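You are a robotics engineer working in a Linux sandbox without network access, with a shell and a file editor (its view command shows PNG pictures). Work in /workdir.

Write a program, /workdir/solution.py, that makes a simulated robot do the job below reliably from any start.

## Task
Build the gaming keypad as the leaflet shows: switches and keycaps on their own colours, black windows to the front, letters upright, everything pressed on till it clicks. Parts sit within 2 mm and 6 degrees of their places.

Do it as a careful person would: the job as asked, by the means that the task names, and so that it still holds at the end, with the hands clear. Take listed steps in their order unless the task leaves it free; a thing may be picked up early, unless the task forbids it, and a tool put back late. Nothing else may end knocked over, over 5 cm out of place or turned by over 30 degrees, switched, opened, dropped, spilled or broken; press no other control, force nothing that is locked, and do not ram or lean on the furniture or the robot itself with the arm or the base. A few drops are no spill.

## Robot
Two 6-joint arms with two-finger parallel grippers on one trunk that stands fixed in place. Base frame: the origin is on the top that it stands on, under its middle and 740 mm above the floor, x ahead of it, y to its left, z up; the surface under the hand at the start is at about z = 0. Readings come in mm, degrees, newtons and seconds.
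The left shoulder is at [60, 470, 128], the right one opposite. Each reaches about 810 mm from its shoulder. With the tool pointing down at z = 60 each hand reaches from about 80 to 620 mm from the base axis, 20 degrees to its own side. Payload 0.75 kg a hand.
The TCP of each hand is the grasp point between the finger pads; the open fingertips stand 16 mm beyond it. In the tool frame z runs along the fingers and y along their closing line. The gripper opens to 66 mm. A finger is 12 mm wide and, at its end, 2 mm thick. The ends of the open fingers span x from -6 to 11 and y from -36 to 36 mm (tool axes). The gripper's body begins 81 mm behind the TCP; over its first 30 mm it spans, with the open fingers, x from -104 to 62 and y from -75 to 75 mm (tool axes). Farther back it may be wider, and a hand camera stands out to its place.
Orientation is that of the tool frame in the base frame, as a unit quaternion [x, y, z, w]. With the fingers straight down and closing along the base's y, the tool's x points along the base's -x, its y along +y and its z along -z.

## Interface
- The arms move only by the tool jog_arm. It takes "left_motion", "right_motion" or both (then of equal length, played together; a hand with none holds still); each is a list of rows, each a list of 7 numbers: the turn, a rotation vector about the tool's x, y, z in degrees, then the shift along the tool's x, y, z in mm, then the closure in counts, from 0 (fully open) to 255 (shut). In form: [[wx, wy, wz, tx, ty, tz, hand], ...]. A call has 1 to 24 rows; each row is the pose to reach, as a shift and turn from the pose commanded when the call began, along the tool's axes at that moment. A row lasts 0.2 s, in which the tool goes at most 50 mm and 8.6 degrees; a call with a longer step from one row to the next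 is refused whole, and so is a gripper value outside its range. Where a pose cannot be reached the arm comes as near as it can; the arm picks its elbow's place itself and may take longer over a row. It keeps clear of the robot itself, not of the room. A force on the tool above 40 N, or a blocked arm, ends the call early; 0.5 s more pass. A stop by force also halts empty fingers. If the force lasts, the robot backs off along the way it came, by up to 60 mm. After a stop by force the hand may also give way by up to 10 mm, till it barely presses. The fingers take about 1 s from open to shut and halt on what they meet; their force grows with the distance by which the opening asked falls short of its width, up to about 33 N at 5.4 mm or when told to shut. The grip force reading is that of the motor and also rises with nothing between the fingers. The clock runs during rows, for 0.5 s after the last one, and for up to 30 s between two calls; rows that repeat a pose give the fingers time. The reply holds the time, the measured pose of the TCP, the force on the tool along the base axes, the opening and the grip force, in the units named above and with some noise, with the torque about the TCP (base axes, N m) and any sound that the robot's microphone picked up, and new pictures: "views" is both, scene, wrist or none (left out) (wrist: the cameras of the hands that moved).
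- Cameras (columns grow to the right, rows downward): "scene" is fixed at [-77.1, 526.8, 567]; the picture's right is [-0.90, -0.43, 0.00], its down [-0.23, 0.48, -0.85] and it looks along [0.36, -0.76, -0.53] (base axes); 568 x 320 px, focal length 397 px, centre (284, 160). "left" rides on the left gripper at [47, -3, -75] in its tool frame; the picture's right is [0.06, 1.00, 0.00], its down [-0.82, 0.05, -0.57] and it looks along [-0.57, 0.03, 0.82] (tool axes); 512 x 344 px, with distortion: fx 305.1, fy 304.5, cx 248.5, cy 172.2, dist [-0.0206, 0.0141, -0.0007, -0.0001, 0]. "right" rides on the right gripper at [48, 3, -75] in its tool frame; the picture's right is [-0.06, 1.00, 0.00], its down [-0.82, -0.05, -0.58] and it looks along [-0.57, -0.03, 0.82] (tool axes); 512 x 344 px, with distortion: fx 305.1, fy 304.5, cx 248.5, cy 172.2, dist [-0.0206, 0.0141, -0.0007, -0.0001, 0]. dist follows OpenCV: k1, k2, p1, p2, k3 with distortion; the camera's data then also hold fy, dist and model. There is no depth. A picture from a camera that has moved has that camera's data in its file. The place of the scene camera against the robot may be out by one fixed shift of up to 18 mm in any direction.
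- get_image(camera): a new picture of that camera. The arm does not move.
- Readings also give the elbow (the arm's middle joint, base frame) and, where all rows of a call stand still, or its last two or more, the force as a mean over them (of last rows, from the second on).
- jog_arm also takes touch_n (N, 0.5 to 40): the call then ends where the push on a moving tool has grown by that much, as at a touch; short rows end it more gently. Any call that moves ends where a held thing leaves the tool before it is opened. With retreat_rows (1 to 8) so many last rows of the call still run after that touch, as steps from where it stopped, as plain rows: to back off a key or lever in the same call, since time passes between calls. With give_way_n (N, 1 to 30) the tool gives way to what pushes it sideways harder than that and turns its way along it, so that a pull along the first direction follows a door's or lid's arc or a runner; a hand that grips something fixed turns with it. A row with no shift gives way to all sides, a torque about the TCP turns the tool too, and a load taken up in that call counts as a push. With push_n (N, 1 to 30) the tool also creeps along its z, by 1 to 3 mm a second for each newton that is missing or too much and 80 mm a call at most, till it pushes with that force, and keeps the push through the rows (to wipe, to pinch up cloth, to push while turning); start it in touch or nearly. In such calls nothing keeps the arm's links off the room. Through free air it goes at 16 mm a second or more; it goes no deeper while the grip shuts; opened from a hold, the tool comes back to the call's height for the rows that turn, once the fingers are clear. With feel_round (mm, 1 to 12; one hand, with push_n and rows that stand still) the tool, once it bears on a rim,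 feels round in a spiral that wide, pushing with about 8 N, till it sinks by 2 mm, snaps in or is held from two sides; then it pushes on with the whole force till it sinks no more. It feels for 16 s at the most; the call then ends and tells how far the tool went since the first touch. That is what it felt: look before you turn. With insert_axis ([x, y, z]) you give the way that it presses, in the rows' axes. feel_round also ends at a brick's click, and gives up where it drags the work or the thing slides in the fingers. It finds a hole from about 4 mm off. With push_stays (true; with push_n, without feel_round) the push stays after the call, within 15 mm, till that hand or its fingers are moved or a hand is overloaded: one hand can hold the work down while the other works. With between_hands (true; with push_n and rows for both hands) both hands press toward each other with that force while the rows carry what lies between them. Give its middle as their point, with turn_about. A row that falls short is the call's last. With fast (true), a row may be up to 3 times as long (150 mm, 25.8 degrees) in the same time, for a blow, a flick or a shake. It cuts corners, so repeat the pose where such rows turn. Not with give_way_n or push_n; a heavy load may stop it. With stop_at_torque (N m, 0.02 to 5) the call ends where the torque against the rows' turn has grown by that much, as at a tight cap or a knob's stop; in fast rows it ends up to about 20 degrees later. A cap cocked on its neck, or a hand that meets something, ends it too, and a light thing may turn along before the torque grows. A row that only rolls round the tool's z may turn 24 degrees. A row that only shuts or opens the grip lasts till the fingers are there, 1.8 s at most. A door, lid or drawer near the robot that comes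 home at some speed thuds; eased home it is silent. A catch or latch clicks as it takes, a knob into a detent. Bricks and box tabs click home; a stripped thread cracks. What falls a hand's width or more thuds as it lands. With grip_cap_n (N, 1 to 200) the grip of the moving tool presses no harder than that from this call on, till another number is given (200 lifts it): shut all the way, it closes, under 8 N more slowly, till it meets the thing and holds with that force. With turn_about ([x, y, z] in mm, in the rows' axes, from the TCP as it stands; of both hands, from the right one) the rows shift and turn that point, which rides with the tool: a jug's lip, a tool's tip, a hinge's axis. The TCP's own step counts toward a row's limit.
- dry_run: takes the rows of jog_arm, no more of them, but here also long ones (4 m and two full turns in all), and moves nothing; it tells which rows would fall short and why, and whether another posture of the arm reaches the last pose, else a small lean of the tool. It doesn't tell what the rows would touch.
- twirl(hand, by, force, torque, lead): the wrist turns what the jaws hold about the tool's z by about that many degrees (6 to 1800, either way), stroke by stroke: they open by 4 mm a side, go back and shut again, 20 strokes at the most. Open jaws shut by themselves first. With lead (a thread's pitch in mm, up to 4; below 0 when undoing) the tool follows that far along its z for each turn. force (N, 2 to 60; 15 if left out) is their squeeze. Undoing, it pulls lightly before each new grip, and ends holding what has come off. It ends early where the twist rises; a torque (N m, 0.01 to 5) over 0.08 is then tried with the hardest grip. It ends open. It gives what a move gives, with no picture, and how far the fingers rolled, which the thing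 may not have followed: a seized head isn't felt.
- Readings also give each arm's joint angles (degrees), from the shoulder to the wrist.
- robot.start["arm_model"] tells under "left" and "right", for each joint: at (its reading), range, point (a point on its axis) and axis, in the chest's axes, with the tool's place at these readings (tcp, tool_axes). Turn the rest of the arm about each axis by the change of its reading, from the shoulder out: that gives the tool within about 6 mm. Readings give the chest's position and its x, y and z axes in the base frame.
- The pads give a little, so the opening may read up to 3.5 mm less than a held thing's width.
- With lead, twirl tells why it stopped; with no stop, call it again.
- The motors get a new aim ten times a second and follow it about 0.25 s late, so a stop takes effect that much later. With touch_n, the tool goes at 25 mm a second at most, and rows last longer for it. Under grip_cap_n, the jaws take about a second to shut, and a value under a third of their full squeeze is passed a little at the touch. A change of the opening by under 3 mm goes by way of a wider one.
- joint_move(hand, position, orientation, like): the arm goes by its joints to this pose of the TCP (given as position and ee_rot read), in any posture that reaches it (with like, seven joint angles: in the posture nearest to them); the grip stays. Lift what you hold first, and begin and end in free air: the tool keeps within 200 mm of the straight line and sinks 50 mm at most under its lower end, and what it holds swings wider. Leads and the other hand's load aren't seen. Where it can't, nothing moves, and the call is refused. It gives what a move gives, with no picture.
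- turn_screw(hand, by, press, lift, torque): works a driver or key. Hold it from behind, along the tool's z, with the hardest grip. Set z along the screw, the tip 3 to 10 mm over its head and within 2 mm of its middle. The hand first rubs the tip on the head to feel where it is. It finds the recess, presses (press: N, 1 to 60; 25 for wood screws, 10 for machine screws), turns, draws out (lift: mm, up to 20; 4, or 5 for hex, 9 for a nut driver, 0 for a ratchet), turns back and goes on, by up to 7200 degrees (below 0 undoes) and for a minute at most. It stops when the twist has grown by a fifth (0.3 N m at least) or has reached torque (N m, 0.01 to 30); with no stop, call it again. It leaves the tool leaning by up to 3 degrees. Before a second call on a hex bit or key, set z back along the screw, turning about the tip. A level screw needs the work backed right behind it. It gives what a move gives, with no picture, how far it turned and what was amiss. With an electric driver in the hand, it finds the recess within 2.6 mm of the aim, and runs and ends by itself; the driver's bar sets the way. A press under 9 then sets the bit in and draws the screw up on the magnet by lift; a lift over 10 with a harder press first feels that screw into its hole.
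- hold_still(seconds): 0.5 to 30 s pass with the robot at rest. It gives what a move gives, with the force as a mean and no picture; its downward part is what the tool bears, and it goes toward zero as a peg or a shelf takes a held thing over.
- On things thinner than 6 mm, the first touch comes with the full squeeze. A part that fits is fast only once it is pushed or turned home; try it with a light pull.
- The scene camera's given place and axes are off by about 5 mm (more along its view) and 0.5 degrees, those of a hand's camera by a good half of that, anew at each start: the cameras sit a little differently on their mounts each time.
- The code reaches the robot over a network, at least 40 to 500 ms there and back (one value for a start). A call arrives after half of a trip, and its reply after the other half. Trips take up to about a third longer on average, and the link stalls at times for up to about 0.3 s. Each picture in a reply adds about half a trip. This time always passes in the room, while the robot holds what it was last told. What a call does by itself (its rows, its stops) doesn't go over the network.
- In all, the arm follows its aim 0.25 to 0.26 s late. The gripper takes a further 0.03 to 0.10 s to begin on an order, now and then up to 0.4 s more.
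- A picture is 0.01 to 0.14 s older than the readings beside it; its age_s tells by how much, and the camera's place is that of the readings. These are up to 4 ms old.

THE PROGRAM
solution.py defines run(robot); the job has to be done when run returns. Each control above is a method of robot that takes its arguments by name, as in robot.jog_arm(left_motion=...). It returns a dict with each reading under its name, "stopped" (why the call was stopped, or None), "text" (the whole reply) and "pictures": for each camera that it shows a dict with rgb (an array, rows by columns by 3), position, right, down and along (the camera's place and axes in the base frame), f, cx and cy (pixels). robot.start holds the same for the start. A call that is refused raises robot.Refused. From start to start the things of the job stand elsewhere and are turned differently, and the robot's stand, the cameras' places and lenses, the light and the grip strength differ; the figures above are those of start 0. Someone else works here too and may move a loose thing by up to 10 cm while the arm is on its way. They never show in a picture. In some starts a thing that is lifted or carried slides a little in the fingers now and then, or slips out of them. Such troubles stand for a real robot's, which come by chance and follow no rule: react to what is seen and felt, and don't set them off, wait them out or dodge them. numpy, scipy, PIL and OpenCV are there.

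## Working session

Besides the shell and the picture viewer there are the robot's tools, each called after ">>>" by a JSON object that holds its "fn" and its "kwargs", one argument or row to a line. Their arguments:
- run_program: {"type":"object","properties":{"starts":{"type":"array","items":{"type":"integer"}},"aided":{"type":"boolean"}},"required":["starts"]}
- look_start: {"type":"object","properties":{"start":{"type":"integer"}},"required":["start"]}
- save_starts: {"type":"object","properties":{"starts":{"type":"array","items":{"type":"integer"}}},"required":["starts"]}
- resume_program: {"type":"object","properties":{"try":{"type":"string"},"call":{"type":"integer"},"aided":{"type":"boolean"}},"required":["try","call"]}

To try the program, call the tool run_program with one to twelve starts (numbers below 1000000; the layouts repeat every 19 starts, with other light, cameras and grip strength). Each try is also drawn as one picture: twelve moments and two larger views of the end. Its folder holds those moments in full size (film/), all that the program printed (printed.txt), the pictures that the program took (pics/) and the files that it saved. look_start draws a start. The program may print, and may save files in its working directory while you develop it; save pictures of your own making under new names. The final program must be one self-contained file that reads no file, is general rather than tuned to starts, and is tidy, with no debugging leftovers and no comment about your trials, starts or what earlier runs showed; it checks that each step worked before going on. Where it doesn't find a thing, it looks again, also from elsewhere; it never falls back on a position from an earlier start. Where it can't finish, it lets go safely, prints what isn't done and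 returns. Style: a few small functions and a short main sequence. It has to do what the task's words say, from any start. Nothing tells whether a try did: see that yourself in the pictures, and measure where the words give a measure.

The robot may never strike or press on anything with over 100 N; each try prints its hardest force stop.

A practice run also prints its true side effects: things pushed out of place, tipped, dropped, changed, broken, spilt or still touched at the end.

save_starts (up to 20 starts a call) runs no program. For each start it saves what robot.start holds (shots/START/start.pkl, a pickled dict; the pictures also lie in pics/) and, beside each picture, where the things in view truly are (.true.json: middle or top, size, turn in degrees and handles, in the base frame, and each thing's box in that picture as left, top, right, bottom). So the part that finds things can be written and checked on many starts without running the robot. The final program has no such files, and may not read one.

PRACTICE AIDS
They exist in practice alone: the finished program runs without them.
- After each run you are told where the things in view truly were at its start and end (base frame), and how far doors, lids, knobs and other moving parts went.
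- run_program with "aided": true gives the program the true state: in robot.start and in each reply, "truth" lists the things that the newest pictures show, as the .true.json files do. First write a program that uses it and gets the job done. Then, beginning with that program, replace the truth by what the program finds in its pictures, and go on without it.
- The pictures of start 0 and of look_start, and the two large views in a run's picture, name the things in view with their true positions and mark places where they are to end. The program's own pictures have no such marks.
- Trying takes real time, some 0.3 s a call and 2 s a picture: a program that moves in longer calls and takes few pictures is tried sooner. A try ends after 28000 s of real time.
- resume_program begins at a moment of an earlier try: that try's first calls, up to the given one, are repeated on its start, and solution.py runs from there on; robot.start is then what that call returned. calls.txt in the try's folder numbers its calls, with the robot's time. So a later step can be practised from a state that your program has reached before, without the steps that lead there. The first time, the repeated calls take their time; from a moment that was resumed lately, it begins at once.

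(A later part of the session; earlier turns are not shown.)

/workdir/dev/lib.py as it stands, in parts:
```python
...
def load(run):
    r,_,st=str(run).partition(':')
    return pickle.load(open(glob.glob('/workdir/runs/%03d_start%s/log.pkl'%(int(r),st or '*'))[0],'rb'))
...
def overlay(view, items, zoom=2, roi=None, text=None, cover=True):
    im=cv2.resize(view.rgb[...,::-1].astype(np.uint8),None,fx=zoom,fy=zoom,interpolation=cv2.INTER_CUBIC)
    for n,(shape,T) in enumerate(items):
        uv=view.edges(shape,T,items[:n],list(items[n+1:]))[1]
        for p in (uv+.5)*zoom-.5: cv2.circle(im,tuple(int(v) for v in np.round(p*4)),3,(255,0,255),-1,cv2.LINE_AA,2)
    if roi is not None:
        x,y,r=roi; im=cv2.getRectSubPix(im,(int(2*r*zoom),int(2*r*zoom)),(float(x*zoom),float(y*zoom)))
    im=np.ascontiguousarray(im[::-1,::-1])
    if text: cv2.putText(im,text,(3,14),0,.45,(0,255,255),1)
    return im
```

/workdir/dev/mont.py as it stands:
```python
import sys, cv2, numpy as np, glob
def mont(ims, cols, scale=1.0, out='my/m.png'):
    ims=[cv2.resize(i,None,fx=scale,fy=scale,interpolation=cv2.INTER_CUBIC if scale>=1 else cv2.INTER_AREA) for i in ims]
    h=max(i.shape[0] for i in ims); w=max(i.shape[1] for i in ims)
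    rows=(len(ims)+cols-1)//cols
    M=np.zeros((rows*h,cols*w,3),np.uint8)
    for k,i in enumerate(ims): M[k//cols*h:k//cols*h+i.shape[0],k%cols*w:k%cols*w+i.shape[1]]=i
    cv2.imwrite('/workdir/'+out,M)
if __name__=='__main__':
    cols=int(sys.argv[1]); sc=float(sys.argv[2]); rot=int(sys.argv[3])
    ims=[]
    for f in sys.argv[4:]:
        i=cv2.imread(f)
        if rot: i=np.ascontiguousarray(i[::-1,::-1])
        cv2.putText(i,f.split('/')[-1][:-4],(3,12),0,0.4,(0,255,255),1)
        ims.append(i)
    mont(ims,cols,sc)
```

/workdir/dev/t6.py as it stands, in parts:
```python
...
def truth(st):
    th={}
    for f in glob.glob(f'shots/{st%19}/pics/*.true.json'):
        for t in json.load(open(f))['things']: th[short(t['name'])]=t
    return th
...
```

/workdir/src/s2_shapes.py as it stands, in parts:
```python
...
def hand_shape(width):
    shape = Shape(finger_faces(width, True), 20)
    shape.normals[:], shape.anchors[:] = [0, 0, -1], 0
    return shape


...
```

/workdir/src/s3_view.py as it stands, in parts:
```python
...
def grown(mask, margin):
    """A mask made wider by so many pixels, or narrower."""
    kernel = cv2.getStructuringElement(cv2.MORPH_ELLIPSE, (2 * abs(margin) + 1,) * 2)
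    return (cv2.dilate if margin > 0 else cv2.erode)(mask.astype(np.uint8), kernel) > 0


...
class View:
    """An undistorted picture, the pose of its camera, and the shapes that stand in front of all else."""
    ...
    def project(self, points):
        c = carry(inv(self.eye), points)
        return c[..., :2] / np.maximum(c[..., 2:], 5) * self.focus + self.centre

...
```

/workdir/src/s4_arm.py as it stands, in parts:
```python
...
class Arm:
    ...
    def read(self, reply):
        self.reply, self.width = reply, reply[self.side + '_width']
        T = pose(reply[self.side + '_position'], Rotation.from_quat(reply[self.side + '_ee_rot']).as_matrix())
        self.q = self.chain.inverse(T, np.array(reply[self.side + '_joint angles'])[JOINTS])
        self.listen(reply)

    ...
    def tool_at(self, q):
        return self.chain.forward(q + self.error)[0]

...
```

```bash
        view, fingers = View(picture, arm.mount), Shape(finger_faces(width, False))
        sight = view.fit(fingers, view.slide(fingers, pose(), 30).pose, [4, 4, 4, 0.3, 0.3, 0.3], prior=pose(),
                         reaches=(12, 8, 5, 3, 2))
        steps.append(offset(sight.pose, pose()))
    return inv(moved(pose(), np.median(steps, axis=0))) @ arm.mount


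def white_balance(views):
    """The gains that bring white halfway between the cool table and the warm board."""
    colours = []
    for view in views:
        pixels = pixels_of(view.open)[::7]
        u, v = pixels[in_area(view.on_level(pixels, 0))].T
        colours.append(cv2.blur(view.rgb, (5, 5))[v, u])
    rgb = np.vstack(colours)
    rgb = rgb[(rgb.min(1) > 0.55 * rgb.max(1)) & (rgb.min(1) > 50) & (rgb.max(1) < 245)]
    warm = warmth(rgb) > np.percentile(warmth(rgb), [10, 90]).mean()
    white = np.median(rgb[warm], axis=0) + np.median(rgb[~warm], axis=0)
    return white.mean() / white


def board_pixels(view):
    """The pixels that show the board, and those on its rim."""
    rgb = cv2.GaussianBlur(view.rgb, (0, 0), 1.2)
    warm, plain = warmth(rgb), view.open & (rgb.min(-1) > 0.65 * rgb.max(-1)) & (rgb.min(-1) > 55)
    board, table = (grown(grown(plain & (sign * warm > 0.03), -4), 4) for sign in (1, -1))
    rim = (warm > 0) & grown(warm <= 0, 1) & grown(board, 5) & grown(table, 5) & view.open
    return [pixels[in_area(view.on_level(pixels, 6))] for pixels in (pixels_of(board), pixels_of(rim)[::3])]


def over_board(board, points):
    """How far inside the board's rim these points lie."""
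    return (BOARD / 2 - np.abs(carry(inv(board), points)[..., :2])).min(-1)


def find_board(shots):
    """The board's pose, or None. Its rim also tells by how much the joints of both arms read wrong."""
    grid, rims = np.zeros((110, 220), bool), []
    for arm in shots:
        for shot in shots[arm]:
            view = arm.view(shot)
            board, rim = board_pixels(view)
            grid[tuple((view.on_level(board, 6)[:, :2] // 4 + [0, 110]).astype(int).T)] = True
            rims.append((arm, shot[1], view, rim))
    cells = np.argwhere(grown(grown(grown(grid, 2), -8), 6)) * 4.0 + [2, -438]
    if len(cells) < 2000:
        return None
    along = np.linalg.eigh(np.cov(cells.T))[1][:, 1]

    def misses(x, scale):
        board, gaps = level(x[0], x[1], 0, x[2]), []
        for arm, error in zip(shots, x[3:].reshape(2, 6)):
            arm.error = error
        for arm, q, view, rim in rims:
            view.eye = arm.tool_at(q) @ arm.mount
            gaps.extend(np.maximum(*(over_board(board, view.on_level(rim, z)) for z in (1, 6))))
        return np.r_[np.sign(gaps) * scale * np.sqrt(np.log1p(np.square(gaps) / scale ** 2)),
                     x[3:] * np.tile([4, 4, 4, 2, 2, 2], 2)]

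    x = np.r_[np.percentile(cells, [3, 97], axis=0).mean(0), np.degrees(np.arctan2(*along[::-1])) % 180 - 180, [0] * 12]
    for scale in (15, 4, 1.5):
        x = least_squares(misses, x, args=(scale,), max_nfev=15).x
    return level(x[0], x[1], 0, x[2]) if np.median(np.abs(misses(x, 1.5))) < 1 else None


# ---------------------------------------------------------------- finding the parts

SMALL = [name for name in ORDER if name != 'frame']
LIES = [(0, 0, 0), (95, 0, 0), (-95, 0, 0), (0, 95, 0), (0, -95, 0), (180, 0, 0)]
GRID = np.insert(np.mgrid[0:410:1.5, -420:420:1.5].transpose(1, 2, 0), 2, 10, axis=2)


def spots(view):
    """The pixels at which something small stands out from what lies round it."""
    pixels = view.project(GRID).astype(np.float32)
    top = cv2.remap(cv2.GaussianBlur(view.rgb, (0, 0), 0.8), pixels, None, cv2.INTER_LINEAR)
    seen = cv2.remap(view.open.astype(np.uint8), pixels, None, cv2.INTER_NEAREST) > 0
    seen &= carry(inv(view.eye), GRID)[..., 2] > 20
    seen &= np.linalg.norm(GRID - view.eye[:3, 3], axis=-1) < 1.75 * view.eye[2, 3] + 30
    chequer = np.indices(seen.shape).sum(0)[..., None] % 2 * 255
    ground = cv2.medianBlur(np.where(seen[..., None], top.clip(0, 255), chequer).astype(np.uint8), 35) + 20.0
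    odd = (np.abs((top + 20) / ground - 1).max(-1).clip(0, 0.3) * seen).astype(np.float32)
    odd = cv2.GaussianBlur(odd, (0, 0), 3.5)
    return pixels[(odd == cv2.dilate(odd, np.ones((9, 9)))) & (odd > 0.045) & seen]


def names_at(view, pixel, radius):
    """The small parts whose colour shows round a pixel."""
    patch = cv2.getRectSubPix(view.rgb, (2 * radius + 1,) * 2, tuple(map(float, pixel)))
    shares = {colour: likeness(patch, colour).mean() for colour in COLOURS}
    shares['white'] = shares['knob'] = shares['white'] - 0.7
    return [name for name in SMALL if shares[name.split()[0]] > 0.06]


def lying(view, name, pixel, floor, tipped):
    """The poses that a small part may have if its middle shows at this pixel."""
    corners, poses = SHAPES[name].corners, []
    for lie in LIES[:None if tipped else 1]:
        if name == 'knob' and lie[:2] not in ((0, 0), (95, 0), (180, 0)):
            continue
        T = pose(R=turn(lie)) @ pose(-(corners.min(0) + corners.max(0)) / 2)
        middle = view.on_level(pixel, floor - carry(T, corners)[:, 2].min())
        turns = 1 if name == 'knob' and lie[0] != 95 else 6 if lie[0] == 180 else 24
        poses += [level(*middle, 15 * k) @ T for k in range(turns)]
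    return poses


def slabs(view, tone, z):
    """The poses that the case or the frame may have, from patches of its colour at height z."""
    mask = grown(grown((likeness(view.rgb, tone) > 0.5) & view.open, 4), -4)
    count, labels = cv2.connectedComponents(mask.astype(np.uint8))
    poses = []
    for label in np.flatnonzero(np.bincount(labels.ravel()) > 300)[1:]:
        points = view.on_level(pixels_of(labels == label), z)
        middle, size, angle = cv2.minAreaRect(points[:, :2].astype(np.float32))
        for quarter in range(4):
            missing = CASE - (size[::-1] if quarter % 2 else size)
            if in_area(np.array(middle)) and missing.min() > -25 and missing[0] < 95 and missing[1] < 28:
                shifts = [[0] if gap < 12 else [-gap / 2, gap / 2] for gap in missing]
                poses += [level(*middle, z, angle + 90 * quarter) @ pose([x, y, 0]) for x in shifts[0] for y in shifts[1]]
    return poses


class Bench:
    """What is known of the things on the table."""

    def __init__(self, board):
        self.board, self.site = board, None
        self.built, self.keypad = [], SHAPES['case']
        self.places, self.weights, self.last, self.mirages = {}, {}, {}, []

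    def shape(self, name):
        return self.keypad if name == 'case' else SHAPES[name]

    def add(self, name):
        self.built.append(name)
        self.keypad = keypad_shape(self.built)

    def put(self, name, T, weight=0):
        self.places[name], self.weights[name], self.last[name] = T, weight, T

    def forget(self, name):
        self.places.pop(name, None)

    def points(self, but):
        """Points on all that a hand has to keep clear of."""
        foot = at_height(np.vstack([disc(d, sides=40) for d in (40, 70, 100)]), 45)
        return np.vstack([foot, *(carry(T, self.shape(name).points) for name, T in self.places.items() if name != but)])

    def on_slab(self, name, points, margin=0):
        return name in self.places and (np.abs(carry(inv(self.places[name]), points)[..., :2]) < CASE / 2 + margin).all(-1)

    def floor(self, points, but=None):
        """The height of what lies under these points: the table, the board, the frame or the case."""
        heights = 6.0 * (over_board(self.board, points) > 0)
        for name, top in (('case', 7.5 * ('frame' in self.built)), ('frame', 7.5)):
            if name != but and name in self.places:
                heights = np.where(self.on_slab(name, points), self.places[name][2, 3] + top, heights)
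        return heights

    def note(self, name, sight):
        """Takes a sight as a thing's place, unless it is weak or a better one stands against it."""
        T = sight.pose
        if name in self.built or sight.score < 0.42 or not in_area(T[:3, 3]):
            return False
        if any(name == other and apart(T, place) < 10 and sight.weight < 1.3 * weight + 1
               for other, place, weight in self.mirages):
            return False
        rivals = [other for other, place in self.places.items() if other == name
                  or name in SMALL and other in SMALL and apart(T, place) < 10]
        if any(self.weights[other] * (0.5 if other == name and apart(T, self.places[name]) < 8 else 1) > sight.weight
               for other in rivals):
            return False
        for other in rivals:
            self.forget(other)
        self.put(name, T, sight.weight)
        return True

    def see_slab(self, view, name):
        top = 7.5 * (name == 'frame' or 'frame' in self.built)
        guesses = slabs(view, 'purple' if top else 'gold', 21 + top * (name == 'case'))
        guesses = [raised(T, -top) for T in guesses] + ([self.places[name]] if name in self.places else [])
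        sight = view.best(self.shape(name), guesses, 20, (10, 10, 3, 3, 3, 6))
        if sight.count > 100:
            self.note(name, sight)

    def see_small(self, view, pixel, wanted):
        """Finds out what shows at a pixel. The wanted part is also looked for tipped over, and on the keypad."""
        point = view.on_level(pixel, 25)
        aloft = any(self.on_slab(name, point, 3) for name in ('case', 'frame'))
        scale = view.focus[0] / carry(inv(view.eye), view.on_level(pixel, 25 if aloft else 10))[2]
        names = names_at(view, pixel, int(7 * scale))
        if not names or aloft and wanted not in names:
            return
        floor = float(self.floor(point if aloft else view.on_level(pixel, 10)))
        sights = {name: view.best(SHAPES[name], lying(view, name, pixel, floor, wanted in names),
                                  2 * int(2.5 * scale + 1.5), (5, 5, 2, 5, 5, 10)) for name in names}
        name = max(sights, key=lambda name: sights[name].weight)
        if sights[name].count > 40 and (not aloft or sights[name].score > 0.55):
            self.note(name, sights[name])

    def observe(self, view, wanted=None):
        """Notes where the things in a picture are."""
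        for name in ('case', 'frame'):
            if name not in self.built:
                self.see_slab(view, name)
        for pixel in spots(view):
            self.see_small(view, pixel, wanted)


E
cat > dev/t6.py <<'E'
exec(open('dev/lib.py').read())
def truth(st):
    th={}
    for f in glob.glob(f'shots/{st%19}/pics/*.true.json'):
        for t in json.load(open(f))['things']: th[short(t['name'])]=t
    return th
class Rb: pass
def setup(D):
    rb=Rb(); rb.start=D['start']; arms={s:Arm(rb,s) for s in ('left','right')}
    shots={a:[(s['picture'],s['q'],s['width']) for s in D['shots'][:8] if s['side']==a.side] for a in arms.values()}
    for a in shots:
        a.mount=find_mount(a,shots[a]); a.gains=white_balance([a.view(s) for s in shots[a]])
    return arms,shots,Bench(find_board(shots))
if __name__=='__main__':
  for r in sys.argv[1:]:
    D=load(r); th=truth(int(r.split(':')[1])); t0=time.time()
    arms,shots,B=setup(D); t1=time.time(); ims=[]; wrong=[]
    note=B.note
    def n2(name,s):
        t=th.get(name); ok=t and np.linalg.norm(s.pose[:2,3]-t['centre'][:2])<18
        if s.score>.3 and t and not ok: wrong.append(f'{name}@{s.pose[:2,3].round()} {s.score:.2f}/{s.count}')
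        if s.score>.42: items.append((SHAPES[name],s.pose))
        return note(name,s)
    B.note=n2
    for a in shots:
        for s in shots[a]:
            v=a.view(s); items=[]; B.observe(v)
            im=overlay(v,items,1)
            for p in spots(v): cv2.circle(im,(511-int(p[0]),343-int(p[1])),2,(0,255,0),-1)
            ims.append(im)
    print(r,'%.0f %.0f s'%(t1-t0,time.time()-t1))
    out=[]
    for n in ['case']+ORDER:
        if n not in B.places: out.append(n+' MISSING'); continue
        T=B.places[n]; t=th.get(n)
        if t is None: out.append(f'{n} at {T[:3,3].round()}'); continue
        d=np.linalg.norm(T[:2,3]-t['centre'][:2]); y=wrapped(yaw_of(T)-t['yaw'])*(n!='knob')
        out.append(f'{B.weights[n]:.1f}'+(f' {n} OFF {d:.0f} {y:.0f}' if d>13 or abs(y)>8 else ''))
    print('  ',' | '.join(out)); print('   wrong:',wrong)
    mont(ims,4,out='my/s%s.png'%r.split(':')[1])
E
(python3 dev/t6.py 13:10 14:19 14:21 14:27 > my/a.txt 2>&1 & python3 dev/t6.py 14:30 14:35 14:36 > my/b.txt 2>&1; wait); cat my/a.txt my/b.txt
```

```text
13:10 6 57 s
   13.7 | 5.8 red switch OFF 6 93 | 5.0 | 7.2 | 7.5 | 7.5 white switch OFF 300 -96 | 8.4 | 5.9 yellow cap OFF 9 -89 | 8.4 | 7.3 | 3.7 white cap OFF 207 -88 | 12.3 | 4.9
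   wrong: ['white switch@[124. 387.] 0.39/100', 'white switch@[144. 149.] 0.36/216', 'white switch@[160. 425.] 0.38/178', 'white switch@[214.  64.] 0.44/152', 'white switch@[218. 184.] 0.46/176', 'white switch@[221. 243.] 0.43/172', 'knob@[223. 291.] 0.45/160', 'white switch@[282. 307.] 0.41/182', 'white switch@[319. 307.] 0.42/165', 'knob@[352. 289.] 0.39/172', 'white cap@[389. 395.] 0.46/127', 'white cap@[418. 244.] 0.52/121', 'red switch@[422. 349.] 0.49/157', 'white switch@[ 212. -103.] 0.55/128', 'white switch@[210.   0.] 0.39/202', 'white switch@[203. 124.] 0.31/172', 'white switch@[219. 161.] 0.44/196', 'knob@[224. 280.] 0.59/107', 'white switch@[238. 167.] 0.75/102', 'knob@[-11. -55.] 0.56/187', 'white cap@[ -3. -23.] 0.56/110', 'knob@[ 18. -42.] 0.52/172', 'white switch@[ 61. -32.] 0.57/126', 'white switch@[62. 10.] 0.44/147', 'white cap@[169. 102.] 0.60/93', 'white cap@[172. 116.] 0.55/103', 'white switch@[197. -81.] 0.59/75', 'white switch@[199. -17.] 0.39/120', 'white switch@[200.  61.] 0.30/176', 'white switch@[201.  84.] 0.38/142', 'white cap@[ 215. -155.] 0.45/134', 'white switch@[220. 162.] 0.36/127', 'white switch@[ 226. -100.] 0.60/179', 'knob@[-14. 390.] 0.42/171', 'white switch@[ 33. 362.] 0.45/126', 'white switch@[ 44. 416.] 0.34/130', 'white switch@[ 77. 417.] 0.54/80', 'white cap@[117. 143.] 0.50/124', 'white cap@[125. 376.] 0.51/130', 'white switch@[129. 151.] 0.55/163', 'knob@[198.  96.] 0.47/103', 'white switch@[219.   5.] 0.44/80', 'white cap@[222. 188.] 0.39/148', 'white switch@[223. 246.] 0.56/161', 'knob@[232. 291.] 0.43/157', 'white switch@[254. 308.] 0.32/177', 'white switch@[ 211. -112.] 0.70/86', 'white switch@[210.   3.] 0.35/213', 'knob@[210. -36.] 0.37/154', 'white cap@[200.  64.] 0.32/147', 'white switch@[210. -79.] 0.45/192', 'white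 switch@[218. 103.] 0.48/140', 'white switch@[ 209. -164.] 0.47/152', 'white switch@[220. 175.] 0.51/150', 'white switch@[217. 145.] 0.51/128', 'white switch@[231. -87.] 0.83/84', 'white cap@[389.  75.] 0.35/121', 'knob@[200.  42.] 0.45/147', 'white switch@[213. -80.] 0.48/147', 'white switch@[ 209. -170.] 0.54/184', 'white switch@[212. -45.] 0.49/175', 'white switch@[233. -91.] 0.74/211', 'white switch@[ 248. -186.] 0.44/112', 'white switch@[ 285. -188.] 0.45/126', 'knob@[ 305. -190.] 0.40/152', 'white switch@[ 347. -174.] 0.49/153', 'white switch@[353. -32.] 0.33/104', 'white cap@[-6. 22.] 0.64/99', 'white cap@[ 45. -39.] 0.55/123', 'knob@[172. 103.] 0.92/52', 'white switch@[199.   9.] 0.44/128', 'white cap@[221.  73.] 0.35/80', 'knob@[ 221. -168.] 0.42/169', 'white switch@[225. -90.] 0.78/237', 'white switch@[-10. -44.] 0.53/159', 'white cap@[-3.  1.] 0.61/107', 'white switch@[ 62. -30.] 0.59/133', 'white switch@[59.  8.] 0.43/106', 'white cap@[169. 106.] 0.63/128', 'white switch@[200.  60.] 0.32/203', 'white cap@[200. 108.] 0.39/107', 'white switch@[227. 243.] 0.44/101', 'white switch@[240. 235.] 0.44/135', 'white cap@[ 249. -191.] 0.60/55', 'white cap@[302.   5.] 0.39/65', 'white switch@[306.  64.] 0.52/79', 'white cap@[307.  96.] 0.53/65']
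14:19 3 57 s
   9.7 | 5.7 | 4.9 | 4.8 | 5.5 | 5.6 | 7.7 | 5.6 yellow cap OFF 1 -89 | 5.8 | 6.9 | 4.1 | 5.7 | 6.8
   wrong: ['white switch@[140. 418.] 0.44/113', 'white switch@[202. 102.] 0.44/151', 'white switch@[205. 143.] 0.45/152', 'white switch@[205. 197.] 0.45/157', 'white switch@[259. 197.] 0.49/110', 'white switch@[342. 196.] 0.46/152', 'red switch@[356. 345.] 0.40/166', 'white switch@[359. 307.] 0.47/159', 'red switch@[370. 404.] 0.36/199', 'white cap@[381. 282.] 0.53/129', 'white cap@[392. 421.] 0.39/120', 'red switch@[413. 249.] 0.43/156', 'red switch@[407. 277.] 0.44/181', 'white switch@[202.  82.] 0.35/167', 'white switch@[207. 133.] 0.36/192', 'white switch@[206. 191.] 0.45/147', 'white switch@[273. 211.] 0.43/127', 'knob@[337. 193.] 0.37/173', 'white cap@[420. -38.] 0.51/122', 'red switch@[410. 250.] 0.50/196', 'red cap@[413. 287.] 0.50/89', 'knob@[ -2. -46.] 0.46/177', 'white cap@[-15. -21.] 0.49/118', 'white switch@[ 52. -29.] 0.50/138', 'white switch@[50. 12.] 0.44/110', 'white cap@[119. -30.] 0.55/93', 'white switch@[189.  17.] 0.61/123', 'white switch@[210. 129.] 0.50/142', 'white switch@[251. 208.] 0.30/188', 'white switch@[271. 211.] 0.35/201', 'white switch@[ -9. 375.] 0.45/137', 'white switch@[ 17. 375.] 0.37/127', 'white switch@[ 28. 417.] 0.34/154', 'white switch@[ 79. 417.] 0.36/142', 'white cap@[107. 370.] 0.47/125', 'white switch@[134. 398.] 0.42/162', 'white cap@[187.  32.] 0.48/66', 'white cap@[210.  56.] 0.38/140', 'white switch@[219. 198.] 0.40/149', 'white cap@[225. 118.] 0.62/138', 'white switch@[285. 211.] 0.33/176', 'white switch@[207.  61.] 0.36/184', 'white switch@[ 204. -213.] 0.48/153', 'white switch@[ 204. -159.] 0.44/182', 'white switch@[207. 173.] 0.43/144', 'white switch@[205.  93.] 0.45/162', 'white switch@[205. 130.] 0.50/165',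 'white switch@[ 221. -193.] 0.89/49', 'white cap@[377. -53.] 0.38/122', 'white cap@[378. -10.] 0.36/94', 'white switch@[ 401. -200.] 0.49/117', 'white cap@[ 415. -110.] 0.51/118', 'knob@[ 122. -387.] 0.50/70', 'white switch@[ 206. -175.] 0.49/167', 'knob@[ 207. -260.] 0.54/154', 'knob@[236. -54.] 0.31/103', 'white switch@[ 260. -285.] 0.42/163', 'white switch@[ 278. -285.] 0.44/158', 'white switch@[ 341. -266.] 0.45/167', 'white cap@[376. -68.] 0.34/96', 'knob@[ 394. -241.] 0.46/175', 'white switch@[ 408. -202.] 0.50/133', 'white cap@[ 397. -148.] 0.45/119', 'white switch@[ 415. -125.] 0.43/123', 'white switch@[418. -86.] 0.46/123', 'knob@[ 413. -245.] 0.54/175', 'white switch@[-0. 32.] 0.37/69', 'knob@[ 47. -36.] 0.43/178', 'white switch@[109. -36.] 0.66/93', 'white switch@[ 210. -258.] 0.41/162', 'white switch@[ 220. -192.] 0.67/227', 'white switch@[ 224. -284.] 0.48/125', 'white switch@[ 285. -285.] 0.46/160', 'white cap@[-15.   1.] 0.50/117', 'white switch@[ 52. -32.] 0.50/163', 'white switch@[49.  9.] 0.39/147', 'white switch@[ 190. -213.] 0.42/119', 'white cap@[207. -22.] 0.44/139', 'white cap@[217. -47.] 0.39/125', 'white switch@[233. -71.] 0.37/133', 'white cap@[224. 187.] 0.39/100', 'white cap@[263. 216.] 0.59/51', 'white switch@[ 269. -204.] 0.43/55']
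14:21 3 56 s
   14.8 | red switch at [221. 305.   9.] | yellow switch at [269. 282.   9.] | 6.1 green switch OFF 4 -174 | 5.3 | 5.3 white switch OFF 308 177 | 7.9 | 4.4 yellow cap OFF 4 91 | 6.6 | 8.3 | 4.2 white cap OFF 316 85 | 9.4 | 3.9 knob OFF 177 0
   wrong: ['white switch@[141. 418.] 0.55/143', 'knob@[154. 198.] 0.61/52', 'white switch@[193. 106.] 0.38/148', 'knob@[191. 150.] 0.32/170', 'knob@[205. 244.] 0.36/150', 'white switch@[204. 282.] 0.44/152', 'knob@[207. 332.] 0.44/158', 'knob@[245. 243.] 0.42/181', 'white switch@[270. 351.] 0.44/158', 'white switch@[313. 351.] 0.46/161', 'knob@[337. 334.] 0.36/174', 'white switch@[344. 184.] 0.38/138', 'white cap@[388. 163.] 0.46/105', 'white cap@[399. 191.] 0.45/121', 'white switch@[399. 246.] 0.47/164', 'white switch@[410. 312.] 0.50/135', 'white switch@[191. 145.] 0.32/156', 'white switch@[192.  77.] 0.36/180', 'white switch@[206. -69.] 0.39/154', 'white switch@[204. -33.] 0.40/151', 'white switch@[205. 234.] 0.43/161', 'white switch@[204. 271.] 0.44/156', 'knob@[208. 320.] 0.53/179', 'white switch@[230. -58.] 0.78/187', 'blue switch@[226. -94.] 0.82/90', 'white switch@[242. 204.] 0.42/98', 'white switch@[272. 226.] 0.45/51', 'knob@[374. 139.] 0.37/172', 'white switch@[399. 116.] 0.46/142', 'white cap@[398. 169.] 0.43/122', 'white switch@[397. 217.] 0.49/119', 'white switch@[399. 266.] 0.42/150', 'white switch@[403. 299.] 0.46/118', 'white switch@[405. -10.] 0.52/116', 'white switch@[405.   6.] 0.54/123', 'knob@[  1. -43.] 0.48/174', 'white cap@[-11. -14.] 0.46/109', 'white switch@[ 52. -30.] 0.47/126', 'white switch@[51.  7.] 0.39/121', 'white switch@[147. 181.] 0.42/186', 'white cap@[188. 105.] 0.32/102', 'white switch@[211.   7.] 0.35/143', 'blue switch@[231. -93.] 0.66/117', 'white switch@[236. -51.] 0.64/59', 'knob@[-5.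 55.] 0.52/110', 'white switch@[ -7. 377.] 0.41/138', 'white switch@[ 20. 378.] 0.42/132', 'white switch@[ 30. 421.] 0.40/130', 'knob@[ 75. 272.] 0.50/175', 'white cap@[ 72. 271.] 0.59/130', 'white switch@[ 72. 421.] 0.43/102', 'knob@[105. 243.] 0.40/163', 'white cap@[110. 236.] 0.53/130', 'white cap@[118. 381.] 0.44/135', 'white switch@[149. 198.] 0.57/178', 'white switch@[211. 197.] 0.33/170', 'white switch@[209. 285.] 0.38/151', 'knob@[216. 242.] 0.38/158', 'knob@[216. 334.] 0.43/166', 'white cap@[221. 261.] 0.66/138', 'white switch@[251. 350.] 0.36/194', 'white switch@[245. 247.] 0.35/161', 'white switch@[279. 352.] 0.37/170', 'knob@[139. 180.] 0.64/77', 'white switch@[191. 208.] 0.42/113', 'white switch@[202.  12.] 0.36/181', 'white switch@[208. -25.] 0.40/177', 'white switch@[207. 110.] 0.34/178', 'white switch@[208. -88.] 0.45/187', 'knob@[ 211. -120.] 0.70/95', 'white switch@[228. -53.] 0.76/242', 'white cap@[ 325. -148.] 0.48/79', 'white switch@[ 344. -125.] 0.41/169', 'white cap@[364. -33.] 0.52/121', 'white switch@[399. 153.] 0.41/149', 'white switch@[404. -57.] 0.46/111', 'white cap@[404. -11.] 0.49/115', 'knob@[397.  21.] 0.47/184', 'knob@[408. -96.] 0.54/183', 'white switch@[ 114. -372.] 0.46/68', 'white switch@[206.   3.] 0.35/129', 'white switch@[208. -36.] 0.42/155', 'white switch@[206. -73.] 0.50/129', 'white switch@[ 206. -129.] 0.43/163', 'white switch@[ 242. -134.] 0.43/154', 'white switch@[ 293. -143.] 0.42/173', 'white switch@[ 344. -129.] 0.50/156', 'white switch@[403. -37.] 0.52/115', 'knob@[407. -87.] 0.55/179', 'white switch@[ 0. 15.] 0.33/79', 'white switch@[ 49. -39.] 0.49/119', 'white switch@[193. -16.] 0.43/111', 'white switch@[212.  50.] 0.35/73', 'knob@[ 218. -128.] 0.45/166', 'blue switch@[ 221. -399.] 0.39/93', 'white switch@[ 279. -144.]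 0.31/167', 'white cap@[-12.  -3.] 0.49/105', 'white switch@[ 52. -32.] 0.50/141', 'white switch@[48. 17.] 0.32/118', 'knob@[186. 169.] 0.42/106', 'white switch@[191. 100.] 0.33/75', 'white switch@[210. 229.] 0.42/74', 'white switch@[212. -68.] 0.36/162', 'knob@[217. -36.] 0.40/159', 'white switch@[222. -53.] 0.67/207', 'white switch@[ 268. -145.] 0.35/174']
14:27 3 51 s
   10.5 | 5.3 red switch OFF 5 88 | 4.2 | 6.4 | 4.3 blue switch OFF 198 -29 | 6.7 white switch OFF 312 2 | 7.1 red cap OFF 3 90 | 4.2 yellow cap OFF 3 90 | 6.4 | 5.0 | 3.9 white cap OFF 176 -101 | 6.8 | 5.0
   wrong: ['white switch@[162. 425.] 0.45/171', 'white switch@[195. 114.] 0.54/136', 'white switch@[195.  78.] 0.41/154', 'white switch@[213. 195.] 0.42/204', 'white switch@[213. 225.] 0.35/193', 'knob@[216. 329.] 0.43/153', 'white switch@[322. 346.] 0.41/158', 'knob@[344. 328.] 0.38/174', 'knob@[377. 200.] 0.49/184', 'white switch@[394. 226.] 0.63/154', 'red switch@[419. 394.] 0.62/191', 'red cap@[425. 429.] 0.37/104', 'white switch@[196.  47.] 0.35/176', 'white switch@[206. -94.] 0.40/141', 'white switch@[205. -73.] 0.43/151', 'white switch@[207.   4.] 0.33/203', 'white switch@[206. -38.] 0.41/180', 'knob@[198. 306.] 0.43/109', 'white switch@[212. 220.] 0.47/150', 'white switch@[232. -61.] 0.68/179', 'white cap@[375. -24.] 0.55/111', 'white cap@[381. 203.] 0.53/121', 'white switch@[380. 160.] 0.56/134', 'white cap@[383. 143.] 0.53/126', 'white switch@[394.  93.] 0.49/115', 'white cap@[392. -36.] 0.50/110', 'knob@[397. 225.] 0.46/179', 'white cap@[415.  83.] 0.52/116', 'knob@[  0. -44.] 0.54/186', 'white cap@[-8. -2.] 0.52/115', 'knob@[ 54. -32.] 0.47/168', 'white switch@[54. 15.] 0.42/124', 'white switch@[99. 85.] 0.59/118', 'knob@[105.  80.] 0.55/180', 'white cap@[120. 112.] 0.52/129', 'knob@[127.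 182.] 0.53/151', 'white switch@[141. 149.] 0.53/147', 'white switch@[196.  43.] 0.34/172', 'white switch@[198. 286.] 0.62/41', 'knob@[231. 248.] 0.65/155', 'white switch@[235. -54.] 0.59/119', 'white cap@[ 267. -155.] 0.59/55', 'white switch@[280. 261.] 0.45/68', 'knob@[-17. 391.] 0.40/182', 'white switch@[11. 49.] 0.67/91', 'white switch@[ 31. 376.] 0.43/137', 'white switch@[ 45. 419.] 0.44/134', 'white switch@[122. 373.] 0.42/133', 'white switch@[140. 168.] 0.60/157', 'white switch@[217. 192.] 0.45/129', 'white switch@[218. 223.] 0.38/156', 'knob@[224. 328.] 0.43/151', 'white switch@[309. 346.] 0.51/89', 'white switch@[150. 155.] 0.41/50', 'white switch@[196. 108.] 0.48/156', 'white switch@[209.   4.] 0.33/187', 'white switch@[210. -34.] 0.40/181', 'white switch@[211. 192.] 0.48/149', 'white switch@[229. -57.] 0.74/231', 'white switch@[303.  63.] 0.41/148', 'white cap@[ 320. -155.] 0.54/71', 'white switch@[ 346. -132.] 0.44/173', 'white cap@[ 351. -162.] 0.34/84', 'knob@[355.  23.] 0.45/179', 'white cap@[375. -85.] 0.55/114', 'white cap@[375. -50.] 0.52/113', 'white cap@[376. -30.] 0.52/125', 'white cap@[376. -10.] 0.50/122', 'white switch@[ 389. -102.] 0.44/116', 'white switch@[393. -63.] 0.48/118', 'white switch@[393. -41.] 0.49/110', 'white cap@[392. -16.] 0.49/122', 'white cap@[ 392. -171.] 0.56/121', 'white cap@[395.  95.] 0.45/128', 'white cap@[416.  89.] 0.50/116', 'white switch@[ 120. -388.] 0.62/62', 'white switch@[210.  -6.] 0.47/131', 'white switch@[ 207. -103.] 0.44/182', 'white switch@[209. -41.] 0.48/153', 'white switch@[ 206. -135.] 0.46/159', 'blue switch@[ 228. -403.] 0.46/182', 'white switch@[ 240. -135.] 0.48/159', 'white switch@[ 345. -135.] 0.51/163', 'white cap@[375. -97.] 0.53/126', 'white switch@[ 390. -157.] 0.49/139', 'white switch@[392. -83.]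 0.45/119', 'knob@[ 397. -182.] 0.51/176', 'white switch@[ 52. -37.] 0.53/102', 'white cap@[192.  -2.] 0.41/87', 'white switch@[216.  36.] 0.38/66', 'white switch@[ 220. -133.] 0.47/155', 'blue switch@[ 221. -402.] 0.39/179', 'white switch@[ 246. -134.] 0.42/209', 'white switch@[ 285. -149.] 0.37/181', 'white switch@[ -7. -41.] 0.53/115', 'white cap@[-8. 10.] 0.56/107', 'knob@[-1. 45.] 0.45/182', 'knob@[39. 57.] 0.60/177', 'white switch@[ 55. -32.] 0.59/149', 'white switch@[54. 15.] 0.44/150', 'yellow switch@[86. 56.] 0.57/163', 'yellow switch@[100.  81.] 0.55/160', 'white cap@[89. 57.] 0.65/122', 'blue switch@[112. 115.] 0.63/165', 'knob@[112.  97.] 0.58/178', 'white switch@[195.  80.] 0.42/99', 'white switch@[197. 191.] 0.51/78', 'white switch@[214. -95.] 0.33/135', 'knob@[230. -57.] 0.56/148', 'white switch@[ 249. -130.] 0.34/169']
14:30 5 69 s
   12.1 | 6.0 | 4.6 | 6.2 | 6.2 | 7.3 | 7.9 | 4.9 yellow cap OFF 7 -91 | 6.7 | 7.3 | 4.9 white cap OFF 13 -87 | 7.8 | knob at [  59. -138.    1.]
   wrong: ['frame@[409. 144.] 0.50/269', 'white switch@[142. 400.] 0.40/93', 'white switch@[156. 423.] 0.37/158', 'white switch@[154. 190.] 0.83/59', 'white switch@[230. 343.] 0.42/182', 'white switch@[250. 343.] 0.44/153', 'white switch@[284. 177.] 0.33/82', 'white cap@[325. 422.] 0.50/66', 'white cap@[325. 164.] 0.46/107', 'white switch@[349. 247.] 0.33/152', 'red switch@[366. 425.] 0.40/155', 'red switch@[376. 386.] 0.57/156', 'red switch@[371. 399.] 0.58/145', 'white cap@[379. 140.] 0.71/86', 'white cap@[389. 263.] 0.45/131', 'white switch@[399. 195.] 0.77/151', 'red cap@[410. 379.] 0.45/114', 'white switch@[412. 293.] 0.46/135', 'white switch@[126. 268.] 0.75/62', 'white switch@[165. -57.] 0.61/93', 'white switch@[168. -92.] 0.45/43', 'white cap@[321. 224.] 0.47/111', 'white cap@[372.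 126.] 0.64/116', 'white switch@[370.  38.] 0.66/112', 'white switch@[376.   1.] 0.54/125', 'white cap@[383. -40.] 0.61/123', 'white cap@[390. 196.] 0.67/118', 'white switch@[391. 110.] 0.48/161', 'white cap@[395. 220.] 0.63/126', 'white cap@[405. 248.] 0.61/123', 'red switch@[419.  31.] 0.46/162', 'white switch@[ -9. -10.] 0.53/120', 'white switch@[ 58. -33.] 0.61/146', 'white switch@[57.  4.] 0.43/120', 'yellow switch@[ 91. 199.] 0.57/168', 'white cap@[ 88. 154.] 0.60/130', 'white cap@[121.  37.] 0.39/133', 'white switch@[218. 225.] 0.65/82', 'white cap@[ 220. -153.] 0.33/100', 'white cap@[ 255. -158.] 0.62/56', 'white cap@[ 286. -136.] 0.66/43', 'white switch@[291.   9.] 0.43/219', 'white switch@[302. -97.] 0.39/138', 'white switch@[-2. 42.] 0.73/68', 'white switch@[ -8. 379.] 0.49/142', 'white switch@[ 23. 376.] 0.41/109', 'white switch@[ 75. 419.] 0.55/104', 'white cap@[ 83. 157.] 0.77/113', 'white cap@[ 98. 179.] 0.62/133', 'white cap@[ 94. 158.] 0.56/126', 'white switch@[ 89. 200.] 0.57/145', 'white cap@[ 99. 258.] 0.61/128', 'white switch@[122. 376.] 0.48/152', 'white switch@[178. 343.] 0.39/143', 'white switch@[223.  41.] 0.51/104', 'white switch@[287. 173.] 0.58/146', 'white switch@[287. 326.] 0.46/157', 'white switch@[300. 219.] 0.43/181', 'white switch@[292. 298.] 0.46/154', 'white switch@[282.  19.] 0.48/173', 'white switch@[350. 112.] 0.51/152', 'white switch@[369.  43.] 0.61/147', 'white cap@[374.  15.] 0.73/121', 'white cap@[375. 131.] 0.63/99', 'white switch@[381.  -7.] 0.63/153', 'white switch@[389. -43.] 0.69/113', 'white switch@[390. -51.] 0.65/145', 'white cap@[ 401. -113.] 0.67/127', 'red switch@[422.  43.] 0.62/147', 'white switch@[ 167. -141.] 0.36/181', 'white switch@[167. -62.] 0.74/94', 'blue switch@[ 218. -409.] 0.54/123', 'white switch@[239.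  14.] 0.73/107', 'white switch@[ 281. -137.] 0.54/126', 'white cap@[-4. 40.] 0.56/76', 'white switch@[  30. -370.] 0.78/49', 'white cap@[ 58. -33.] 0.66/108', 'blue switch@[ 235. -408.] 0.61/109', 'white switch@[ 235. -152.] 0.39/187', 'white switch@[255.  13.] 0.48/113', 'white switch@[ 290. -142.] 0.48/185', 'white switch@[292.  -4.] 0.46/124', 'white switch@[-7. -2.] 0.62/137', 'white switch@[ 58. -36.] 0.58/143', 'white cap@[50.  6.] 0.36/122', 'white cap@[ 93. 153.] 0.56/129', 'white cap@[122.  32.] 0.37/129', 'white cap@[138.  -6.] 0.36/140', 'white cap@[147. 139.] 0.33/96', 'white switch@[287. 172.] 0.56/140', 'white switch@[ 293. -129.] 0.43/186', 'white switch@[292.  11.] 0.39/203']
14:35 4 57 s
   10.5 | 5.9 | 4.5 yellow switch OFF 200 49 | 6.3 | 4.6 | 6.2 white switch OFF 309 90 | 6.7 red cap OFF 2 90 | 4.3 yellow cap OFF 3 92 | 6.2 | 5.5 | white cap MISSING | 7.7 | 6.3
   wrong: ['white switch@[145. 420.] 0.44/151', 'white cap@[177. 124.] 0.55/149', 'yellow switch@[188.  98.] 0.64/178', 'white switch@[206. 197.] 0.41/217', 'knob@[209. 230.] 0.41/144', 'white switch@[207. 278.] 0.38/165', 'white switch@[208. 337.] 0.39/195', 'blue cap@[223.  73.] 0.58/55', 'white switch@[239. 106.] 0.41/155', 'white switch@[254. 354.] 0.45/164', 'white switch@[275. 353.] 0.43/161', 'white switch@[314. 353.] 0.43/148', 'knob@[341. 334.] 0.37/172', 'white switch@[386. 306.] 0.47/161', 'white cap@[384. 268.] 0.43/126', 'knob@[395. 218.] 0.44/165', 'white cap@[398. 178.] 0.41/128', 'white switch@[400. 312.] 0.66/138', 'white switch@[403. 342.] 0.36/125', 'white cap@[413. 145.] 0.45/121', 'red switch@[414. 421.] 0.45/148', 'white switch@[202. -81.] 0.42/184', 'white switch@[200. -30.] 0.46/158', 'knob@[206.  36.] 0.38/145', 'white switch@[206. 222.] 0.45/163', 'white switch@[208.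 274.] 0.50/154', 'knob@[362. 261.] 0.32/105', 'knob@[390. 267.] 0.44/184', 'knob@[392. 233.] 0.41/175', 'white switch@[403. 206.] 0.44/168', 'white switch@[406. 181.] 0.54/148', 'white cap@[417. 169.] 0.43/118', 'white cap@[420. 144.] 0.48/124', 'knob@[ -2. -48.] 0.49/174', 'white cap@[-11.  -9.] 0.67/112', 'white cap@[28. 41.] 0.41/125', 'white switch@[ 45. -20.] 0.38/123', 'white cap@[47.  5.] 0.38/100', 'white switch@[191. 139.] 0.54/162', 'white switch@[210.  22.] 0.33/210', 'white switch@[216. 288.] 0.47/65', 'white switch@[224. 116.] 0.48/167', 'white cap@[ 239. -152.] 0.57/56', 'white switch@[277. 269.] 0.51/75', 'white switch@[-3. 60.] 0.46/116', 'white switch@[-11. 381.] 0.44/131', 'knob@[ 24. 380.] 0.42/173', 'white switch@[ 26. 420.] 0.34/148', 'white switch@[ 74. 420.] 0.51/85', 'white switch@[122. 386.] 0.43/189', 'white switch@[214. 196.] 0.43/124', 'white cap@[214. 273.] 0.40/120', 'knob@[222. 335.] 0.38/147', 'white cap@[216.  26.] 0.76/41', 'white switch@[272.  95.] 0.43/140', 'white switch@[273. 352.] 0.36/179', 'knob@[277.  95.] 0.32/168', 'white switch@[201. -71.] 0.46/198', 'white switch@[202. -33.] 0.55/152', 'knob@[ 204. -117.] 0.45/159', 'white switch@[203.  41.] 0.44/200', 'white switch@[206. 190.] 0.44/157', 'knob@[209. 146.] 0.58/113', 'white switch@[221. -50.] 0.74/242', 'white cap@[283.  96.] 0.39/134', 'white switch@[286.  64.] 0.52/158', 'white switch@[294. 108.] 0.41/163', 'white switch@[ 345. -124.] 0.39/160', 'white cap@[418. 168.] 0.39/119', 'white switch@[415. 146.] 0.49/116', 'white switch@[201. -68.] 0.52/129', 'white switch@[202. -33.] 0.49/163', 'white switch@[ 200. -126.] 0.44/175', 'blue switch@[ 229. -400.] 0.42/174', 'white switch@[227.  46.] 0.57/42', 'knob@[ 243. -143.] 0.34/166', 'green switch@[267. -76.] 0.47/76', 'white switch@[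 338. -130.] 0.50/156', 'knob@[  25. -377.] 0.52/118', 'white switch@[ 34. -41.] 0.43/124', 'white switch@[189.  54.] 0.44/96', 'knob@[ 212. -125.] 0.53/170', 'blue switch@[ 225. -400.] 0.52/146', 'white switch@[234.  34.] 0.46/66', 'white switch@[ 268. -143.] 0.37/169', 'knob@[ -1. -39.] 0.40/174', 'white cap@[-14. -10.] 0.51/116', 'white cap@[-13.  20.] 0.53/114', 'knob@[-1. 44.] 0.48/177', 'white switch@[ 50. -32.] 0.48/132', 'white switch@[50. 17.] 0.40/140', 'white switch@[ 144. -138.] 0.51/68', 'knob@[188. 197.] 0.51/90', 'knob@[213.  32.] 0.31/160', 'white switch@[215. -50.] 0.75/185', 'white switch@[ 272. -143.] 0.30/165', 'white switch@[280.  93.] 0.41/168']
14:36 4 58 s
   12.2 | 5.8 | 5.1 yellow switch OFF 3 178 | 5.2 green switch OFF 3 -94 | 5.0 blue switch OFF 2 -91 | 5.8 | 6.0 | 4.7 yellow cap OFF 2 91 | 4.8 | 6.0 | 5.1 white cap OFF 2 -89 | 6.3 | 4.1
   wrong: ['white switch@[152. 423.] 0.40/159', 'white switch@[171. 180.] 0.40/170', 'white switch@[225. 178.] 0.46/156', 'white cap@[296. 380.] 0.40/85', 'white switch@[311. 171.] 0.71/94', 'red switch@[322. 314.] 0.37/175', 'white cap@[339. 282.] 0.49/130', 'red switch@[367. 258.] 0.51/158', 'red switch@[374. 235.] 0.44/159', 'red cap@[382. 288.] 0.35/115', 'knob@[384. 270.] 0.54/192', 'white cap@[376. 415.] 0.53/107', 'red cap@[407. 224.] 0.38/120', 'red switch@[410. 252.] 0.31/163', 'red switch@[420. 260.] 0.46/192', 'red cap@[406. 291.] 0.46/105', 'case@[125. 291.] 0.56/181', 'white cap@[150.  97.] 0.48/98', 'knob@[174. 171.] 0.42/151', 'white switch@[230. 189.] 0.45/100', 'knob@[286. 189.] 0.50/105', 'knob@[302. 164.] 0.38/178', 'white switch@[382.  35.] 0.44/142', 'white cap@[385.  46.] 0.54/117', 'white cap@[387.  14.] 0.54/113', 'red switch@[378. 232.] 0.43/175', 'white switch@[396.  99.] 0.54/109', 'white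 switch@[389. -45.] 0.46/143', 'red switch@[400. 224.] 0.38/186', 'white cap@[416. -50.] 0.55/114', 'knob@[  0. -44.] 0.46/183', 'white switch@[-12.  -7.] 0.54/119', 'knob@[ 52. -29.] 0.53/156', 'knob@[48. 20.] 0.37/176', 'white switch@[ 85. 208.] 0.49/148', 'white cap@[173. 116.] 0.42/127', 'white switch@[236. -45.] 0.46/139', 'white cap@[ 261. -151.] 0.71/49', 'white switch@[279. 185.] 0.34/191', 'knob@[307.  11.] 0.41/143', 'knob@[323.  37.] 0.64/74', 'knob@[318. -30.] 0.50/122', 'knob@[-15. 383.] 0.41/189', 'white switch@[ 25. 365.] 0.49/105', 'white switch@[ 41. 421.] 0.39/146', 'white switch@[ 77. 420.] 0.45/97', 'white cap@[127. 389.] 0.41/131', 'knob@[161. 272.] 0.53/170', 'white switch@[164. 251.] 0.45/173', 'knob@[179. 177.] 0.62/104', 'white switch@[254. 188.] 0.39/139', 'white switch@[315. 168.] 0.40/145', 'knob@[326.  84.] 0.47/73', 'knob@[331. 138.] 0.57/77', 'knob@[154.  63.] 0.36/80', 'white cap@[150.  96.] 0.93/41', 'white cap@[152. 119.] 0.88/43', 'white cap@[156. 166.] 0.82/45', 'white cap@[199. 196.] 0.55/56', 'knob@[379.  22.] 0.37/182', 'white switch@[382.  92.] 0.44/157', 'knob@[389. -29.] 0.43/173', 'white switch@[ 393. -167.] 0.50/129', 'white switch@[ 391. -138.] 0.48/118', 'white cap@[416. -44.] 0.52/112', 'white switch@[ 152. -285.] 0.33/148', 'white switch@[ 155. -209.] 0.57/126', 'white switch@[ 230. -309.] 0.50/137', 'white switch@[239. -65.] 0.38/70', 'white switch@[248. -16.] 0.63/82', 'white switch@[ 275. -292.] 0.39/185', 'white switch@[383. -63.] 0.48/170', 'white switch@[ 392. -221.] 0.41/144', 'white switch@[ 392. -189.] 0.45/137', 'white switch@[ 393. -158.] 0.50/128', 'white cap@[ 394. -124.] 0.54/107', 'white switch@[ 394. -237.] 0.46/113', 'white switch@[ 395. -280.] 0.45/126', 'knob@[ 402. -311.] 0.54/189', 'white cap@[420. -31.]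 0.46/68', 'white switch@[  25. -373.] 0.44/157', 'knob@[ 43. -30.] 0.43/116', 'white cap@[ 143. -280.] 0.43/132', 'white cap@[ 183. -128.] 0.60/134', 'white switch@[ 179. -304.] 0.52/127', 'white switch@[232. -66.] 0.42/145', 'white switch@[ 237. -308.] 0.44/120', 'knob@[ 283. -288.] 0.42/150', 'white switch@[ 296. -264.] 0.34/186', 'white switch@[ 289. -227.] 0.38/156', 'white switch@[ 291. -209.] 0.40/144', 'knob@[315. -89.] 0.44/101', 'knob@[317. -36.] 0.60/96', 'white cap@[-13.  -1.] 0.56/115', 'white cap@[-15.  17.] 0.50/120', 'white switch@[-4. 45.] 0.51/130', 'knob@[ 53. -30.] 0.50/181', 'knob@[53. 19.] 0.41/163', 'white switch@[ 153. -125.] 0.42/138', 'white switch@[ 176. -126.] 0.73/42', 'white cap@[285. 189.] 0.58/54', 'knob@[ 303. -206.] 0.60/70', 'white switch@[305.  12.] 0.58/128', 'white cap@[322.  40.] 0.43/94', 'knob@[325.  63.] 0.56/73', 'knob@[327.  92.] 0.67/82', 'knob@[329. 118.] 0.65/77', 'knob@[331. 140.] 0.71/79']
```

```bash
cd /workdir; cat > dev/mk.py <<'E'
__name__='x'
exec(open('dev/t6.py').read())
out={}
for r in ['13:10','14:19','14:21','14:27','14:30','14:35','14:36']:
    D=load(r); th=truth(int(r.split(':')[1])); arms,shots,B=setup(D)
    V=[(s[0],a.tool_at(s[1]),a.mount,s[2],a.gains) for a in shots for s in shots[a]]
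    b=th.get('small beige work board'); 
    out[r]=dict(V=V,board=B.board,th=th)
pickle.dump(out,open('my/survey.pkl','wb'))
E
python3 dev/mk.py; cat >> dev/lib.py <<'E'
def mkview(x): return View(x[0],x[1]@x[2],[(hand_shape(x[3]),x[1])],x[4])
E
sed -i 's/im=cv2.resize(view.rgb\[...,::-1\].astype/im=cv2.resize(view.rgb.clip(0,255)[...,::-1].astype/' dev/lib.py
cat > dev/t7.py <<'E'
exec(open('dev/lib.py').read())
S=pickle.load(open('my/survey.pkl','rb')); ims=[]
for n in ('knob','white switch','white cap','yellow cap'):
  k=0
  for r,d in S.items():
    j=0
    for x in d['V']:
        v=mkview(x)
        if n not in d['th']: continue
        uv=v.project(np.array(d['th'][n]['centre'])+[3,0,0])
        if 15<uv[0]<497 and 15<uv[1]<330 and grown(v.open,-8)[int(uv[1]),int(uv[0])] and j<(4 if n=='knob' else 2) and k<(24 if n=='knob' else 12):
            ims.append(overlay(v,[],3,(*uv,24),r[3:])); j+=1; k+=1
  ims+= [np.zeros((9,9,3),np.uint8)]*(-len(ims)%12)
mont(ims,12)
E
python3 dev/t7.py
```

```text
(no output)
```

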